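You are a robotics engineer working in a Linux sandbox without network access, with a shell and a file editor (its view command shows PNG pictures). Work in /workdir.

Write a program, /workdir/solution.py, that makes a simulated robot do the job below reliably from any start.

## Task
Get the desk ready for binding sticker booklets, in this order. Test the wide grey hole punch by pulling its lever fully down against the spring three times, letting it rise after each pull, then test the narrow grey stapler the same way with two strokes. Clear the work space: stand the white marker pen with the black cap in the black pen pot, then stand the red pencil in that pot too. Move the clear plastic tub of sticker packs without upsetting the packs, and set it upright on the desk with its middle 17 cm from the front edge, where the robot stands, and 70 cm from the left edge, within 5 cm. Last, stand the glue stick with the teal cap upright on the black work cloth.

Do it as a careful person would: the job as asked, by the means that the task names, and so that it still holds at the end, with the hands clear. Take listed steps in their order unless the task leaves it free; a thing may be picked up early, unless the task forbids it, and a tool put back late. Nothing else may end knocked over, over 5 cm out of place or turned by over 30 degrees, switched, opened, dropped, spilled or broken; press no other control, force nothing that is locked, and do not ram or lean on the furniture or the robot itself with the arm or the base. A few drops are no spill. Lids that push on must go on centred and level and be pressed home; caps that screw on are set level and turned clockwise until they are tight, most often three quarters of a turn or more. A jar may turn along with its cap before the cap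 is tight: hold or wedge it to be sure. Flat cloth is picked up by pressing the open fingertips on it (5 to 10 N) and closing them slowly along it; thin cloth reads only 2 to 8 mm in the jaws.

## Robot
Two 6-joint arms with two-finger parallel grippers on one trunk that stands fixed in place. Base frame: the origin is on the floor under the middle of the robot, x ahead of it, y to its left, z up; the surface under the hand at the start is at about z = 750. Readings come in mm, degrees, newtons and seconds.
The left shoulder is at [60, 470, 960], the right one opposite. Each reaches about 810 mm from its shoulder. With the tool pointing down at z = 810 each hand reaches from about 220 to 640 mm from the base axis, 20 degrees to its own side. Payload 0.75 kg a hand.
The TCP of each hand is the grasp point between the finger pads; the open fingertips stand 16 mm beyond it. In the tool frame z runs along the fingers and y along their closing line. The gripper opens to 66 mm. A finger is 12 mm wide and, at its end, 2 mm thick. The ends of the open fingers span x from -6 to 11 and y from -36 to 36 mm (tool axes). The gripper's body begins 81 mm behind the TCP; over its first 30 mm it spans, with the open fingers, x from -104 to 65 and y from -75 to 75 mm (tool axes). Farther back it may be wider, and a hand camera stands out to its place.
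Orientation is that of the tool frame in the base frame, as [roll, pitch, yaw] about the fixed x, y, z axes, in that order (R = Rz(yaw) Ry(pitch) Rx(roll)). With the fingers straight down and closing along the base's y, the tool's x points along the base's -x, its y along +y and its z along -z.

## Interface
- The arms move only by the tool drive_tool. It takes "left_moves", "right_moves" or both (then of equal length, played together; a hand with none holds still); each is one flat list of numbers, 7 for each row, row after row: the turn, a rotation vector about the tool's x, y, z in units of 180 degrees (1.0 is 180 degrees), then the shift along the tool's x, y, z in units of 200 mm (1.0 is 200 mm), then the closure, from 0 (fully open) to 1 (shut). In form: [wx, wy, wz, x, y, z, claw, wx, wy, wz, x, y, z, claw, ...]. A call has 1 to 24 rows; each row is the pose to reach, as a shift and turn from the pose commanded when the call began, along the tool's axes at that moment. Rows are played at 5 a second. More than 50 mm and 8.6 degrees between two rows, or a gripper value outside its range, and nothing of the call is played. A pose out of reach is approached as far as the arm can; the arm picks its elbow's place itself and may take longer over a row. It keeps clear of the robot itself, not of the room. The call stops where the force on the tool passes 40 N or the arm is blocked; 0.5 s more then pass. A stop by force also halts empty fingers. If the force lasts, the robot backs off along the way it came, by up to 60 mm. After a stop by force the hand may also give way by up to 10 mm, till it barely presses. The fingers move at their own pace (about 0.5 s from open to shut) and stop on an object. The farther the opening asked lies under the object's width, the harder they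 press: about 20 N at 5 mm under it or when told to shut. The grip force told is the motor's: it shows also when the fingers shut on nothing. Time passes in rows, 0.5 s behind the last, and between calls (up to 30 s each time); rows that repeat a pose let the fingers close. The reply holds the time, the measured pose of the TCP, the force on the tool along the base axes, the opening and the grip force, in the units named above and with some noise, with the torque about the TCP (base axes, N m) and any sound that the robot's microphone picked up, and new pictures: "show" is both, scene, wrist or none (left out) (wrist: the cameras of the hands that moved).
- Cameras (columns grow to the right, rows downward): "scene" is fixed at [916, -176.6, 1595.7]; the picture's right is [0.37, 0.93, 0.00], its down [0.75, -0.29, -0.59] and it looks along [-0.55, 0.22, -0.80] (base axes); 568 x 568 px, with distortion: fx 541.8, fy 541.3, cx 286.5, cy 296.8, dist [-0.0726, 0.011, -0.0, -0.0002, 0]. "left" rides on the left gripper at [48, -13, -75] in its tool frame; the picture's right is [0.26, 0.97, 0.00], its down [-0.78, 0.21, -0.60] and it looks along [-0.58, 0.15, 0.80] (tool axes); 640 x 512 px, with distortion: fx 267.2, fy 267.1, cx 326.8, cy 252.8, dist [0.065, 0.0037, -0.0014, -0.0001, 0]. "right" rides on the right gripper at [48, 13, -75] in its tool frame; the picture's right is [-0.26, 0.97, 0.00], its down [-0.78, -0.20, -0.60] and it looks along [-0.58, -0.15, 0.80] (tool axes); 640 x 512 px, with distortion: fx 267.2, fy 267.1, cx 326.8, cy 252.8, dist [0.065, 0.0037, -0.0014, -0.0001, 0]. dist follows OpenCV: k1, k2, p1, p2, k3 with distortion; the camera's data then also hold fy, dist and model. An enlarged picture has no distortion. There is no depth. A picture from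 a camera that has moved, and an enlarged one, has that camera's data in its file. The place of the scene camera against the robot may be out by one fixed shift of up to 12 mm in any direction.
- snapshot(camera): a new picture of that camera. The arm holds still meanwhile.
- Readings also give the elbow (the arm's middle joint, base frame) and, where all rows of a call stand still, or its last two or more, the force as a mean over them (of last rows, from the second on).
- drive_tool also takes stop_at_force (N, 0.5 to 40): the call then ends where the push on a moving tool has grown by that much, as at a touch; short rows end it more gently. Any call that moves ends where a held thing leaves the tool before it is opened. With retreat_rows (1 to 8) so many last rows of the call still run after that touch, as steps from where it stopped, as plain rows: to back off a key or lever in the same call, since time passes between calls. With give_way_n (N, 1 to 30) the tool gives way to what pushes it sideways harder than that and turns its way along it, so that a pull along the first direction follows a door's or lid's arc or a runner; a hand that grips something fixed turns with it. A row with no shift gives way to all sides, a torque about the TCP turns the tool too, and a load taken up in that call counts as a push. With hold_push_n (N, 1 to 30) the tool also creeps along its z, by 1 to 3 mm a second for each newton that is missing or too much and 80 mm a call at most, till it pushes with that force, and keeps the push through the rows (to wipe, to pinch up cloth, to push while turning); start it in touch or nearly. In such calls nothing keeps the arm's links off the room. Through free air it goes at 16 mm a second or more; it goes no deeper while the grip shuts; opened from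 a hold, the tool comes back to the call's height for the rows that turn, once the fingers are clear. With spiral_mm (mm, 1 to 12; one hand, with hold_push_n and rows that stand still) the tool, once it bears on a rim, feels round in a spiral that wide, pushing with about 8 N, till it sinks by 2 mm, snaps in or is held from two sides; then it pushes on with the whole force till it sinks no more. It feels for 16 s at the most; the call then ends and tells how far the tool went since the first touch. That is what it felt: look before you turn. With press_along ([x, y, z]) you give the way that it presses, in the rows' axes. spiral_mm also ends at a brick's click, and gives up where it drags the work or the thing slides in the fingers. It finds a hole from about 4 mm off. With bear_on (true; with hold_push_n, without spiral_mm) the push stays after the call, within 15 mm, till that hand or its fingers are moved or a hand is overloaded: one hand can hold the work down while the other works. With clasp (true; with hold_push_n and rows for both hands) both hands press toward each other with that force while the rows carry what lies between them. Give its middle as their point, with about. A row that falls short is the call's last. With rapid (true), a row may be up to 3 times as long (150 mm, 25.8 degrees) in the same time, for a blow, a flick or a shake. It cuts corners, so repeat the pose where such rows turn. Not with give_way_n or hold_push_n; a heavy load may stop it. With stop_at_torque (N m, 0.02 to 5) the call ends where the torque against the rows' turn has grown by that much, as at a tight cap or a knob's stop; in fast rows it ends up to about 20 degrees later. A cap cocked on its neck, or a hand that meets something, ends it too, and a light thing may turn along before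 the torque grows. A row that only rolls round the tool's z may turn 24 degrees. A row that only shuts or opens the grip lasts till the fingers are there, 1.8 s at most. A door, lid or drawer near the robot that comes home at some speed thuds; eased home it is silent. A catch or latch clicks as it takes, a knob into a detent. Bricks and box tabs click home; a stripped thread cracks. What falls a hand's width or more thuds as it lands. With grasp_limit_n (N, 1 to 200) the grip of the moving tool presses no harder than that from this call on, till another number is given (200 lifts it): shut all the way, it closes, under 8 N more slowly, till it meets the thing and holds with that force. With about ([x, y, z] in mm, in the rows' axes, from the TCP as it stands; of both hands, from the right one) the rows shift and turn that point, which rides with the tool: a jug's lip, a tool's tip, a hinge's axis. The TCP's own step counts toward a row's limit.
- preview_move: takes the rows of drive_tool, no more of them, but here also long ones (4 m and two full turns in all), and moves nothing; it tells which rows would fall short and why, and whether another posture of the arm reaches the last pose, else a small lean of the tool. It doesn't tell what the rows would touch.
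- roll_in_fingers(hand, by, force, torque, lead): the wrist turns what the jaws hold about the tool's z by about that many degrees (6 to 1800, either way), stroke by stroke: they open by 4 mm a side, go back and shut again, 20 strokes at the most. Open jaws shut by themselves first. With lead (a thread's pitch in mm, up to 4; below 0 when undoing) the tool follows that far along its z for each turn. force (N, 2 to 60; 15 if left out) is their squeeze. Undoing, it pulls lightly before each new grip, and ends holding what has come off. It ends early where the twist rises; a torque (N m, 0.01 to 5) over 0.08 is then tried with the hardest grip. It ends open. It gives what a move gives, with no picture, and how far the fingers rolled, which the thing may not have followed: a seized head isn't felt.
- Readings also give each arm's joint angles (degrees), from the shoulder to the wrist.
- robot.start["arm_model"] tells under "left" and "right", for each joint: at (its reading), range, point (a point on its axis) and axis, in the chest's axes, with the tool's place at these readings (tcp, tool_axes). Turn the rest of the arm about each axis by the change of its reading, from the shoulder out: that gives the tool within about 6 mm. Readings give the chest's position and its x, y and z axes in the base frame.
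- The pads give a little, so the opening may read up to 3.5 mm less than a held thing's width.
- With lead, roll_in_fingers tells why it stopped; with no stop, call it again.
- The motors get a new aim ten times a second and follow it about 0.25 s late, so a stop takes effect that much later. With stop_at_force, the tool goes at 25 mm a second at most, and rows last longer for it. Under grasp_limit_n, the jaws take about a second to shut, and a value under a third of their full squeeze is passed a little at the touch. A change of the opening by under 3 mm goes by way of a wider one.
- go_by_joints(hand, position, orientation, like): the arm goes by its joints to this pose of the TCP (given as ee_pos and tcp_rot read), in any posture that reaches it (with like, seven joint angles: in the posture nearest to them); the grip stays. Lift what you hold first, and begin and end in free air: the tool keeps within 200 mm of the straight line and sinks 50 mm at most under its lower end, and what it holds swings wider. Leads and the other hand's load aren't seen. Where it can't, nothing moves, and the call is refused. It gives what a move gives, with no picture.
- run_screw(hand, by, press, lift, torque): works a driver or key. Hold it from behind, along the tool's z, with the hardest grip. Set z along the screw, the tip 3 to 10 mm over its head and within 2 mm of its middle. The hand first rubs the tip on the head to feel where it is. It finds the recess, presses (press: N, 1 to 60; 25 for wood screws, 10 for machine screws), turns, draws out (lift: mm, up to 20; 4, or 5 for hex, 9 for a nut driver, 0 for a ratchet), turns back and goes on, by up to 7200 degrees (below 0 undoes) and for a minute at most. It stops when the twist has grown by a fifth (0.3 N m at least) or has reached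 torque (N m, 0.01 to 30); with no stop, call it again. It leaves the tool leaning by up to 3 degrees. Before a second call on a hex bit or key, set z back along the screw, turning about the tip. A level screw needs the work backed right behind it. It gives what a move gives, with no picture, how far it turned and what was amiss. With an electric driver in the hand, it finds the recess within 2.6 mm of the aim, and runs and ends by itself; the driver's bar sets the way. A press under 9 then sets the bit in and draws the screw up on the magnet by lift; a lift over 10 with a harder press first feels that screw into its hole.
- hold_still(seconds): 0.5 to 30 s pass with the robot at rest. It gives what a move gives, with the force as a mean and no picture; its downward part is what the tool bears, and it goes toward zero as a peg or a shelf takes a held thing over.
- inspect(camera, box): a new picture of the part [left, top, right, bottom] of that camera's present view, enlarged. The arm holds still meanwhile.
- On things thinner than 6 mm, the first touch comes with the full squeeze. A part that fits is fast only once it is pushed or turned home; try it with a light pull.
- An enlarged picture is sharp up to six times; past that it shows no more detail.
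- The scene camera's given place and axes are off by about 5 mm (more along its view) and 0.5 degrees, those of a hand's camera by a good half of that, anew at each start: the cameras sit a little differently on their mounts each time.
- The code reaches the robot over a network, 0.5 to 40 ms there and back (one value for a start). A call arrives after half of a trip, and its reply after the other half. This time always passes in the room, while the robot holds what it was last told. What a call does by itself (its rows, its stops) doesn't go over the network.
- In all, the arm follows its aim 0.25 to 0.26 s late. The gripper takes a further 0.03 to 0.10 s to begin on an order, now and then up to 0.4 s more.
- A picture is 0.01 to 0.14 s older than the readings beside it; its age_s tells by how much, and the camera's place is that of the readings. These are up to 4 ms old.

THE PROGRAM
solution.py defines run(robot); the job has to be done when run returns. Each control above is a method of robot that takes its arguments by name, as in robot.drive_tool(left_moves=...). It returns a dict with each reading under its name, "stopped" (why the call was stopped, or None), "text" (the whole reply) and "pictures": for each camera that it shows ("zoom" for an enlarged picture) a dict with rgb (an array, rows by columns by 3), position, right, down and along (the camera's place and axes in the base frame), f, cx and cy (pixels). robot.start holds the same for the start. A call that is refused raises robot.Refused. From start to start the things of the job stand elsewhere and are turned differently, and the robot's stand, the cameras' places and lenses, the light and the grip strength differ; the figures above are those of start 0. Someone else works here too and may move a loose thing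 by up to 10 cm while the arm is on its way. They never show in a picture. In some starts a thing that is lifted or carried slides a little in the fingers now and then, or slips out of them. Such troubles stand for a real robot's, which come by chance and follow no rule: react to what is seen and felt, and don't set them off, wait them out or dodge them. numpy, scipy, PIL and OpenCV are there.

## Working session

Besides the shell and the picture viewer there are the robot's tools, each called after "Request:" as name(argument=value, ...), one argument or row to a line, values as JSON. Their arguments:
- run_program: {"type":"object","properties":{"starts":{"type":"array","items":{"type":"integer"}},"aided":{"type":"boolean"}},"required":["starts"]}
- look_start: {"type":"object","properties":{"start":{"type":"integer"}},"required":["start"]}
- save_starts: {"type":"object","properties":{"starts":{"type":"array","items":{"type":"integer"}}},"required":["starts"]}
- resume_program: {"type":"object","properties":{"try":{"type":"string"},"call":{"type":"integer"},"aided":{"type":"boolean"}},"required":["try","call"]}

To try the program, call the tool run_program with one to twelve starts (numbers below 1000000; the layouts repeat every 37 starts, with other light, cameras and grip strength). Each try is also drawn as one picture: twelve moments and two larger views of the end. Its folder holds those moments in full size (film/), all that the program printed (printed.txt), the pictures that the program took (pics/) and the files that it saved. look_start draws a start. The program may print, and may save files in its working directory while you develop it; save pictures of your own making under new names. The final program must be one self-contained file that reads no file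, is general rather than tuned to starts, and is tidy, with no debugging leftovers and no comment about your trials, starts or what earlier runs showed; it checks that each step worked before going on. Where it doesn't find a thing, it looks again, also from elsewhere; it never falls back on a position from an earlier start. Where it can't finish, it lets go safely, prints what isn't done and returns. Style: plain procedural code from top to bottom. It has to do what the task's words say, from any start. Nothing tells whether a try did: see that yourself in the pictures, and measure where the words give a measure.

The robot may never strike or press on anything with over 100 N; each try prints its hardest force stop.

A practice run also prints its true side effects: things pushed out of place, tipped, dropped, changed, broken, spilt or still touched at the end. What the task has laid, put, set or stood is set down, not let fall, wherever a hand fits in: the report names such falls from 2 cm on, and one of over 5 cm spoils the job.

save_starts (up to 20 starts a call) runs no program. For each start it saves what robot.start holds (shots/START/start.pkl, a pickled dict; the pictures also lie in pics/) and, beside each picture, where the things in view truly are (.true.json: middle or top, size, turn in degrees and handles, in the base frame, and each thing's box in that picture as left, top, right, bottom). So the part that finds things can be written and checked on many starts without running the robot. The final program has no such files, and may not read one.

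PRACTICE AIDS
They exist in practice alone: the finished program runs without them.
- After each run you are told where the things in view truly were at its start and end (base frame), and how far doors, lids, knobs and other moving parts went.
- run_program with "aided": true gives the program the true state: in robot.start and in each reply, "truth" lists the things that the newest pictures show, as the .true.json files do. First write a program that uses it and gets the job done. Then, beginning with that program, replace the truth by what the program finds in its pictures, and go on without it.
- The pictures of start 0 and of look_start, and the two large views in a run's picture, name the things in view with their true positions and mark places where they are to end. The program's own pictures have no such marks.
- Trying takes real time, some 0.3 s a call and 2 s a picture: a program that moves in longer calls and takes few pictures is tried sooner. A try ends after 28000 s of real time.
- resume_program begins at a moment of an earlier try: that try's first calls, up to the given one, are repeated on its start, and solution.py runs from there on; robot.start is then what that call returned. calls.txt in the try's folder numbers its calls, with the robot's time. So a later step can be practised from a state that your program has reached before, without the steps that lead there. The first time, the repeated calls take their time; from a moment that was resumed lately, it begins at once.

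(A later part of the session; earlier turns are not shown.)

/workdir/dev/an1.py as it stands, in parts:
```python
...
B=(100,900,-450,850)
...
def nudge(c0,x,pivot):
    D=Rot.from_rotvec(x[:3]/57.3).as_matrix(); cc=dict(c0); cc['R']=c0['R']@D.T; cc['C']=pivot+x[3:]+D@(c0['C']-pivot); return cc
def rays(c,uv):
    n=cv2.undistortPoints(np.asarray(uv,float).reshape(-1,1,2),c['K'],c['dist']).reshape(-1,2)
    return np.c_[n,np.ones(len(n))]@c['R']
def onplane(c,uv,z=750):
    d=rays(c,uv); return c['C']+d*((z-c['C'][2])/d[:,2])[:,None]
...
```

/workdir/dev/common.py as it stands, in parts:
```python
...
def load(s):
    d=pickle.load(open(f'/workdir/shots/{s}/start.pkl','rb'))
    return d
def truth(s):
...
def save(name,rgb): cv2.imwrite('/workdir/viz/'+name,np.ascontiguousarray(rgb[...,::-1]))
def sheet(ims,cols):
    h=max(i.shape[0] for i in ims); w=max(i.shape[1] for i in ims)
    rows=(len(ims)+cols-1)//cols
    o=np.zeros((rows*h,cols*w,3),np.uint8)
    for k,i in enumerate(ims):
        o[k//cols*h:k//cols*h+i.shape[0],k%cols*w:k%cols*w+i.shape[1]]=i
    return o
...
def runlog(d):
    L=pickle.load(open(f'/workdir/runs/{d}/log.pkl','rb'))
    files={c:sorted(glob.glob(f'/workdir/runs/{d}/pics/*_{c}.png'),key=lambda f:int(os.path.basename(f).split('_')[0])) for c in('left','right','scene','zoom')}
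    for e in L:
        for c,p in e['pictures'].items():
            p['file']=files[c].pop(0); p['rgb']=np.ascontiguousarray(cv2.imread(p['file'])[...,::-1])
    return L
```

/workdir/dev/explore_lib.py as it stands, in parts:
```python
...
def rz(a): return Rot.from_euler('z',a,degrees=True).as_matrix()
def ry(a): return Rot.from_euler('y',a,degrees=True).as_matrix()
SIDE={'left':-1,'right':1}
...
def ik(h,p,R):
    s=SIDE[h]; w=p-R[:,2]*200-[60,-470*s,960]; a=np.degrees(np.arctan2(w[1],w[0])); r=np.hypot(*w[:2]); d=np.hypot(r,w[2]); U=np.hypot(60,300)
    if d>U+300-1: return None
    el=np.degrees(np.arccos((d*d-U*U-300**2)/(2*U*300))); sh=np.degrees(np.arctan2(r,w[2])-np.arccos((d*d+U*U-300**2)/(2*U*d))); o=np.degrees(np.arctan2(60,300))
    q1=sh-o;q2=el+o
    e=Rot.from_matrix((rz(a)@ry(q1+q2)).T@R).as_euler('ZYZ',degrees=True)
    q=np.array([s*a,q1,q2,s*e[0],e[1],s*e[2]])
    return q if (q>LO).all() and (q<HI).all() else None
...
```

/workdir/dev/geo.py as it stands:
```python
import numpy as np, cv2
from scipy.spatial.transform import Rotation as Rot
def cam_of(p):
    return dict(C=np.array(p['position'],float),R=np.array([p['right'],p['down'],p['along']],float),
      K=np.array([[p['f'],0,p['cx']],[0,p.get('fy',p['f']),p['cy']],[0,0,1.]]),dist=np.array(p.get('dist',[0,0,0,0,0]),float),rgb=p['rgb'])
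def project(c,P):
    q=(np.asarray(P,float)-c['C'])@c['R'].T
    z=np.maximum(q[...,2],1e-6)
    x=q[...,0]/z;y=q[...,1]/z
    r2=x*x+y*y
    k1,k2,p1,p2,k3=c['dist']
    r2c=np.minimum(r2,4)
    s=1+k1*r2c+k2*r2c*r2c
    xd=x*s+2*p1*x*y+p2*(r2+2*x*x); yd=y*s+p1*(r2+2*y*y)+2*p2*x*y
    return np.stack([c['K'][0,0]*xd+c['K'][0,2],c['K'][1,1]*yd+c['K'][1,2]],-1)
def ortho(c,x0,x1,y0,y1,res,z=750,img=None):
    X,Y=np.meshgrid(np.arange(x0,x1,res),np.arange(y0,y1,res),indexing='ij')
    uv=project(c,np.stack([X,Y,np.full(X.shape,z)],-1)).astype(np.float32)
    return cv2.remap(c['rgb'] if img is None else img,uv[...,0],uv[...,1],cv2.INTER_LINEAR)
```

View /workdir/viz/w.png

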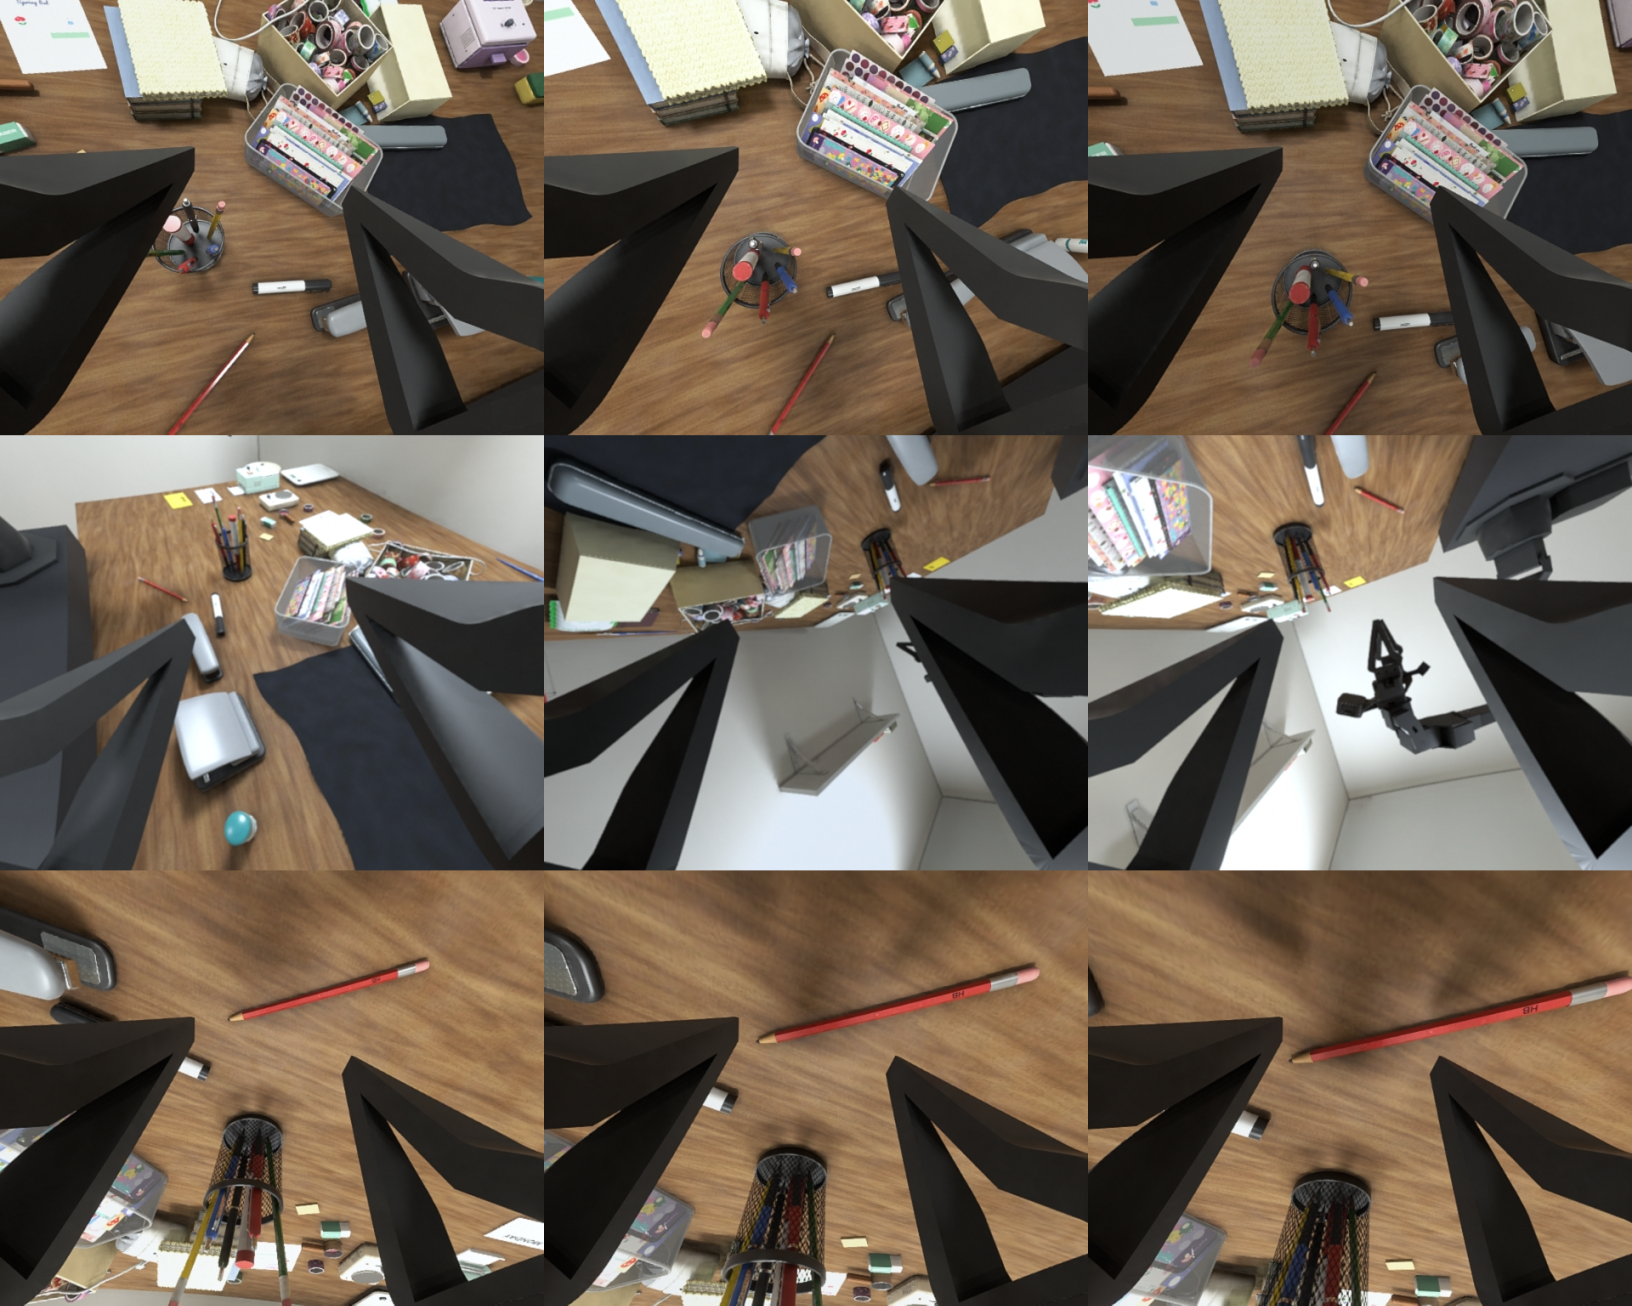

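```bash
cd /workdir/dev; cat > an3.py <<'E'
from an1 import *
from explore_lib import SIDE
def frames(h,q):
    s=SIDE[h]; A=rz(s*q[0]); B=A@ry(q[1]); C=B@ry(q[2]); D=C@rz(s*q[3]); E=D@ry(q[4]); R=E@rz(s*q[5])
    S=np.array([60,-470*s,960.]); El=S+B@[60,0,300]; W=El+C@[0,0,300]; T=W+R@[0,0,200]
    ax=np.array([s*A[:,2],B[:,1],C[:,1],s*D[:,2],E[:,1],s*R[:,2]]); pt=np.array([S,S,El,W,W,W])
    return ax,pt,T,R
for run in sys.argv[1:]:
    sc,V=pickle.load(open(f'reg_{run}.pkl','rb')); V=[v for v in V if len(v['uv'])>25 and v['h']=='left' and (v['tag']!='small' or v['n']%6==0)]
    for v in V:
        k=np.random.default_rng(0).permutation(len(v['uv']))[:60]; v['uv']=v['uv'][k]; v['suv']=v['suv'][k]
        ax,pt,T,R=frames(v['h'],v['q']); v['J']=np.r_[ax.T,np.cross(ax,T-pt).T/57.3]; v['R']=R
        masses=[(0.8,(pt[0]+pt[2])/2,1),(0.7,(pt[2]+pt[3])/2,2),(0.9,pt[3]+R@[-10,0,80],5)]
        v['tau']=np.array([sum(np.cross((c-pt[j])/1000,[0,0,-9.8*m])@ax[j] for m,c,l in masses if j<=l) for j in range(6)])
    for mode in (0,1,2):
        def corr(v,x):
            dq=x[6:12].copy()
            if mode>=1: dq+=x[18:24]*v['tau']
            if mode>=2: dq+=x[24:30]*np.tanh(v['tau']/0.03)
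            y=v['J']@dq
            if mode>=2: y[3:]+=x[30:33]
            return y
        def camv(v,x):
            c=nudge(v['c0'],np.r_[v['R']@x[12:15],v['R']@x[15:18]],v['c0']['C'])
            return nudge(c,corr(v,x),v['tcp'])
        def res(x):
            s=nudge(sc,x[:6],sc['C']); o=[x[:3]/0.5,x[3:6]/8,x[6:12]/3,x[12:15]/.3,x[15:18]/3,x[18:]/3]
            for v in V: o.append((project(camv(v,x),onplane(s,v['suv']))-v['uv']).ravel()/0.5)
            return np.concatenate(o)
        r=least_squares(res,np.zeros(33),loss='soft_l1',x_scale='jac'); x=r.x
        s=nudge(sc,x[:6],sc['C']); E=[]
        for v in V:
            c=camv(v,x); Q=onplane(s,v['suv']); E.append(least_squares(lambda y:(project(nudge(c,y,v['tcp']),Q)-v['uv']).ravel(),np.zeros(6),loss='soft_l1',f_scale=.5).x)
        E=np.array(E)
        print(run,mode,'rms px %.2f'%(np.sqrt(np.mean(r.fun**2))*.5),'scene',x[:6].round(2),'off',x[6:12].round(2),'eye',x[12:18].round(2),'k',x[18:].round(2))
        print('   resid rms',np.sqrt((E**2).mean(0)).round(2),'max',np.abs(E).max(0).round(2))
E
python3 an3.py 004_start0 004_start4
```

```text
004_start0 0 rms px 0.41 scene [ 5.300e-01 -1.000e-02 -2.800e-01 -2.810e+00 -1.245e+01 -7.800e+00] off [-0.1  -0.26  0.31  1.63 -0.31  1.92] eye [-0.05 -0.11  1.48 -0.19  3.83  3.38] k [0. 0. 0. 0. 0. 0. 0. 0. 0. 0. 0. 0. 0. 0. 0.]
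   resid rms [0.09 0.1  0.04 0.53 0.57 0.41] max [0.28 0.31 0.13 1.62 2.05 1.33]
004_start0 1 rms px 0.40 scene [ 0.53 -0.03  0.06  2.   -8.2  -6.45] off [-0.44 -0.07  0.28  1.63 -0.31  0.67] eye [-0.04 -0.11  0.24 -0.25  2.81  2.91] k [ 0.   -0.02 -0.02 -0.1  -0.06 -1.59  0.    0.    0.    0.    0.    0.
  0.    0.    0.  ]
   resid rms [0.09 0.09 0.04 0.47 0.55 0.4 ] max [0.26 0.27 0.14 1.38 1.91 1.24]
004_start0 2 rms px 0.40 scene [ 0.53 -0.03  0.15  1.81 -5.47 -7.33] off [-0.53 -0.13  0.17  1.63 -0.28  0.67] eye [-0.04 -0.11  0.24 -0.22  2.9   2.27] k [ 0.   -0.   -0.02 -0.26 -0.1  -0.78  0.   -0.13  0.17  0.01 -0.01 -0.03
 -0.25  0.65 -1.37]
   resid rms [0.08 0.08 0.04 0.44 0.51 0.38] max [0.25 0.28 0.14 1.47 1.79 1.27]
004_start4 0 rms px 0.48 scene [ -0.14  -0.15  -0.61 -15.32 -13.42  -4.62] off [-0.14 -0.13  0.    3.01 -0.22  3.23] eye [-0.   -0.03 -0.26  0.21  2.57  1.34] k [0. 0. 0. 0. 0. 0. 0. 0. 0. 0. 0. 0. 0. 0. 0.]
   resid rms [0.1  0.12 0.09 0.57 0.56 0.4 ] max [0.26 0.46 0.28 2.29 1.32 0.78]
004_start4 1 rms px 0.45 scene [-0.12 -0.14  0.76  9.69  1.48 -3.64] off [-1.51  0.16 -0.01  3.   -0.31  3.41] eye [-0.02 -0.03 -0.09  0.55  2.58 -0.32] k [-0.   -0.01 -0.03 -0.25 -0.38 -0.21  0.    0.    0.    0.    0.    0.
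  0.    0.    0.  ]
   resid rms [0.1  0.13 0.07 0.61 0.54 0.35] max [0.23 0.47 0.21 2.5  1.37 0.83]
004_start4 2 rms px 0.43 scene [-0.12 -0.14  1.26 16.54  7.82 -4.27] off [-2.01 -0.03  0.05  3.   -0.28  3.41] eye [-0.03 -0.02 -0.09  0.52  2.68 -1.21] k [ 0.000e+00  0.000e+00 -3.000e-02 -6.300e-01 -5.500e-01 -1.216e+01
 -0.000e+00 -3.000e-02  5.000e-02  4.000e-02  1.000e-02  4.500e-01
 -1.080e+00 -8.100e-01 -1.650e+00]
   resid rms [0.09 0.13 0.07 0.63 0.49 0.35] max [0.23 0.44 0.21 2.58 1.53 0.76]
```

```bash
cd /workdir/dev
cat > col.py <<'E'
from common import *
from geo import *
np.set_printoptions(precision=2,suppress=True,linewidth=200)
S={}
W=[]
for s in range(40):
    d=load(s); T=truth(s)
    for cn in('scene','left','right'):
        c=cam_of(d['pictures'][cn]); f=c['rgb'].astype(np.float32)+6
        L=np.log(f); F=np.stack([L[...,0]-L[...,1],L[...,1]-L[...,2],L.mean(-1)],-1)
        X,Y=np.meshgrid(np.arange(180,560,8),np.arange(-500,550,8)); uv=project(c,np.stack([X,Y,X*0+750],-1)).reshape(-1,2).round().astype(int)
        k=(uv>=0).all(1)&(uv[:,0]<f.shape[1])&(uv[:,1]<f.shape[0]); v=F[uv[k,1],uv[k,0]]
        m=(v[:,0]>0.12)&(v[:,1]>0.1); ref=np.median(v[m],0); W.append(np.r_[ref,np.percentile(v[m]-ref,[2,98],axis=0).ravel()])
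        if cn!='scene': continue
        def put(n,P):
            u=project(c,np.array(P,float)).round().astype(int)
            S.setdefault(n,[]).append(F[u[1],u[0]]-ref)
        def blob(n,P,key,r=9,top=6):
            u=project(c,np.array(P,float)).round().astype(int); v=(F[u[1]-r:u[1]+r,u[0]-r:u[0]+r]-ref).reshape(-1,3)
            if len(v): S.setdefault(n,[]).append(np.median(v[np.argsort(-key(v))[:top]],0))
        for t in T:
            n=t['name']
            if n=='hole punch lever': put('lever',np.add(t['centre'],[-10,0,8])); put('lever2',np.add(t['centre'],[15,0,0]))
            if n=='work cloth': put('cloth',np.add(t['centre'],[-50,0,0]))
            if n=='glue stick': blob('teal',np.add(t['centre'],[0,0,35]),lambda v:-v[:,0],top=40)
            if n=='marker pen' and t['tilt']<10: blob('white',t['centre'],lambda v:v[:,2],top=30)
            if n=='pencil' and t['tilt']<10: blob('red',t['centre'],lambda v:v[:,0],top=15)
print('wood',np.percentile(W,[0,10,50,90,100],axis=0))
for n,v in S.items(): print(n,np.percentile(v,[0,10,50,90,100],axis=0).T)
for cn in('left','right'):
    m=np.mean([load(s)['pictures'][cn]['rgb'].max(-1)<60 for s in range(40)],0)
    save(f'm_{cn}.png',np.repeat((m*255).astype(np.uint8)[...,None],3,-1))
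save('m.png',sheet([cv2.imread(f'../viz/m_{c}.png') for c in('left','right')],2))
E
python3 col.py
```

```text
wood [[ 0.21  0.27  4.17 -0.25 -0.32 -1.32  0.04  0.06  0.16]
 [ 0.25  0.31  4.4  -0.19 -0.25 -1.17  0.05  0.07  0.18]
 [ 0.29  0.36  4.6  -0.13 -0.19 -0.92  0.06  0.08  0.22]
 [ 0.33  0.4   4.79 -0.06 -0.11 -0.67  0.07  0.11  0.27]
 [ 0.41  0.46  4.97 -0.05 -0.07 -0.4   0.18  0.16  0.34]]
lever [[-0.31 -0.3  -0.3  -0.29 -0.28]
 [-0.38 -0.37 -0.36 -0.35 -0.34]
 [ 0.24  0.47  0.53  0.59  0.67]]
lever2 [[-0.31 -0.3  -0.3  -0.29 -0.27]
 [-0.39 -0.37 -0.36 -0.35 -0.33]
 [ 0.44  0.47  0.63  0.87  0.96]]
white [[-0.41 -0.32 -0.3  -0.28 -0.23]
 [-0.46 -0.38 -0.34 -0.33 -0.32]
 [ 0.68  0.85  1.01  1.08  1.14]]
red [[ 0.33  0.53  0.69  0.84  0.96]
 [-0.21 -0.19 -0.13  0.04  0.1 ]
 [-0.86 -0.73 -0.31 -0.1  -0.02]]
teal [[-1.15 -1.13 -1.09 -1.02 -0.99]
 [-0.38 -0.36 -0.35 -0.34 -0.32]
 [-0.58 -0.3  -0.2  -0.1   0.2 ]]
cloth [[-0.34 -0.33 -0.3  -0.28 -0.25]
 [-0.47 -0.45 -0.42 -0.39 -0.34]
 [-0.89 -0.84 -0.76 -0.68 -0.64]]
```

View /workdir/viz/m.png

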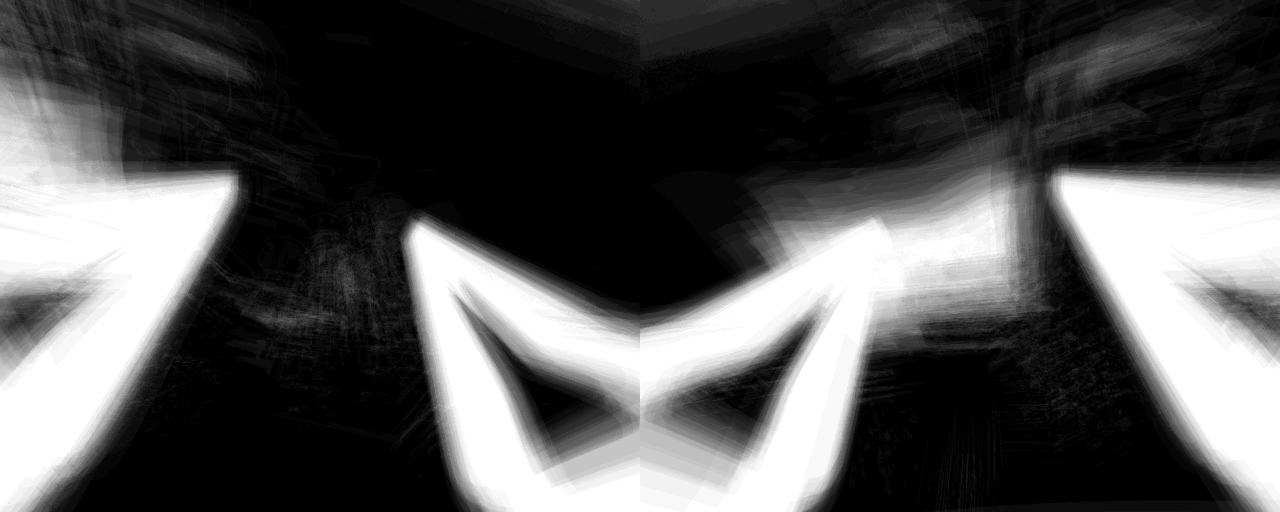

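```bash
cd /workdir/dev; python3 -c "
from common import *
from explore_lib import *
from an1 import *
np.set_printoptions(precision=2,suppress=True,linewidth=200)
for run in('004_start0','004_start4'):
  L=pickle.load(open(f'../runs/{run}/log.pkl','rb'))
  for h in('left','right'):
    prev=None; U=[[] for _ in range(6)];D=[[] for _ in range(6)]
    for e in L:
        if 'clock' not in e: continue
        q=ik(h,np.array(e[h+'_ee_pos']),Rot.from_euler('xyz',e[h+'_tcp_rot'],degrees=True).as_matrix()); qa=ik(h,*e['aim'][h])
        if prev is not None:
            for j in range(6):
                if q[j]-prev[j]>0.3: U[j].append(q[j]-qa[j])
                if q[j]-prev[j]<-0.3: D[j].append(q[j]-qa[j])
        prev=q
    print(run,h,'up',np.array([np.mean(u) for u in U]),np.array([np.std(u) for u in U]),'down',np.array([np.mean(u) for u in D]),np.array([np.std(u) for u in D]))
# platform corner by triangulation
A=[];b=[]
for pts in ([(0,(489,149)),(2,(452,208)),(7,(461,197)),(9,(489,150)),(21,(490,183))],[(0,(488,175)),(2,(449,229)),(7,(458,219)),(9,(487,174)),(21,(486,206))]):
  A=0;b=0
  for s,uv in pts:
    c=cam_of(load(s)['pictures']['scene']); d=rays(c,[uv])[0]; d/=np.linalg.norm(d); M=np.eye(3)-np.outer(d,d); A=A+M; b=b+M@c['C']
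  for s,uv in [(6,(176,190) if pts[0][1][1]==149 else (178,211)),(8,(126,152) if pts[0][1][1]==149 else (128,171))]:
    c=cam_of(load(s)['pictures']['scene']); d=rays(c,[uv])[0]*[1,-1,1]; d/=np.linalg.norm(d); M=np.eye(3)-np.outer(d,d); A=A+M; b=b+M@(c['C']*[1,-1,1])
  print(np.linalg.solve(A,b))
# finger corners from two openings
c=dict(C=np.array([48,-13,-75.]),R=np.array([[.26,.97,0],[-.78,.21,-.6],[-.58,.15,.8]]),K=np.array([[267.2,0,326.8],[0,267.1,252.8],[0,0,1]]),dist=np.array([.065,.0037,0,0,0]))
for n,uvs,sg in[('Ltip+',[(228,173),(278,185),(327,198)],-1),('Rtip+',[(414,219),(372,208),(327,198)],1),('Rbase',[(490,507),(411,497),(324,487)],1),('Lbase',[(33,480),(155,478)],-1),('knuckle',[(140,245+0),(160+0,237)],-1)]:
  A=0;b=0
  for uv,w in zip(uvs,(33,16.4,0)):
    d=rays(c,[uv])[0]; d/=np.linalg.norm(d); M=np.eye(3)-np.outer(d,d); A=A+M; b=b+M@(c['C']-[0,sg*w,0])
  print(n,np.linalg.solve(A,b))
"
```

```text
004_start0 left up [-0.17 -0.47 -0.46  0.17 -0.07 -0.28] [0.12 0.25 0.19 0.2  0.25 0.19] down [-0.    1.41  0.23  0.42  0.37  0.15] [0.12 0.32 0.24 0.3  0.25 0.18]
004_start0 right up [-0.29 -1.   -0.1   0.08 -0.01 -0.24] [0.01 0.08 0.17 0.36 0.3  0.53] down [-0.43  0.48  0.61  1.19  0.36 -0.38] [0.13 0.12 0.11 0.29 0.13 0.32]
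004_start4 left up [-0.21 -0.39 -0.29  0.19 -0.09 -0.45] [0.12 0.28 0.17 0.25 0.26 0.26] down [-0.02  1.15  0.29  0.38  0.28  0.14] [0.12 0.36 0.36 0.34 0.23 0.18]
004_start4 right up [-0.29 -0.74 -0.06  0.15 -0.18 -0.64] [0.07 0.06 0.09 0.36 0.4  0.05] down [-0.21  0.53  0.47  0.67  0.17  0.12] [0.03 0.09 0.19 0.09 0.22 0.27]
[180.79 589.96 848.51]
[199.05 583.22 797.77]
Ltip+ [ 9.41 -3.27  9.91]
Rtip+ [ 8.96 -2.89 11.07]
Rbase [-13.7    2.89 -60.2 ]
Lbase [-17.21  -9.53 -59.39]
knuckle [-77.76 -73.47  70.5 ]
```

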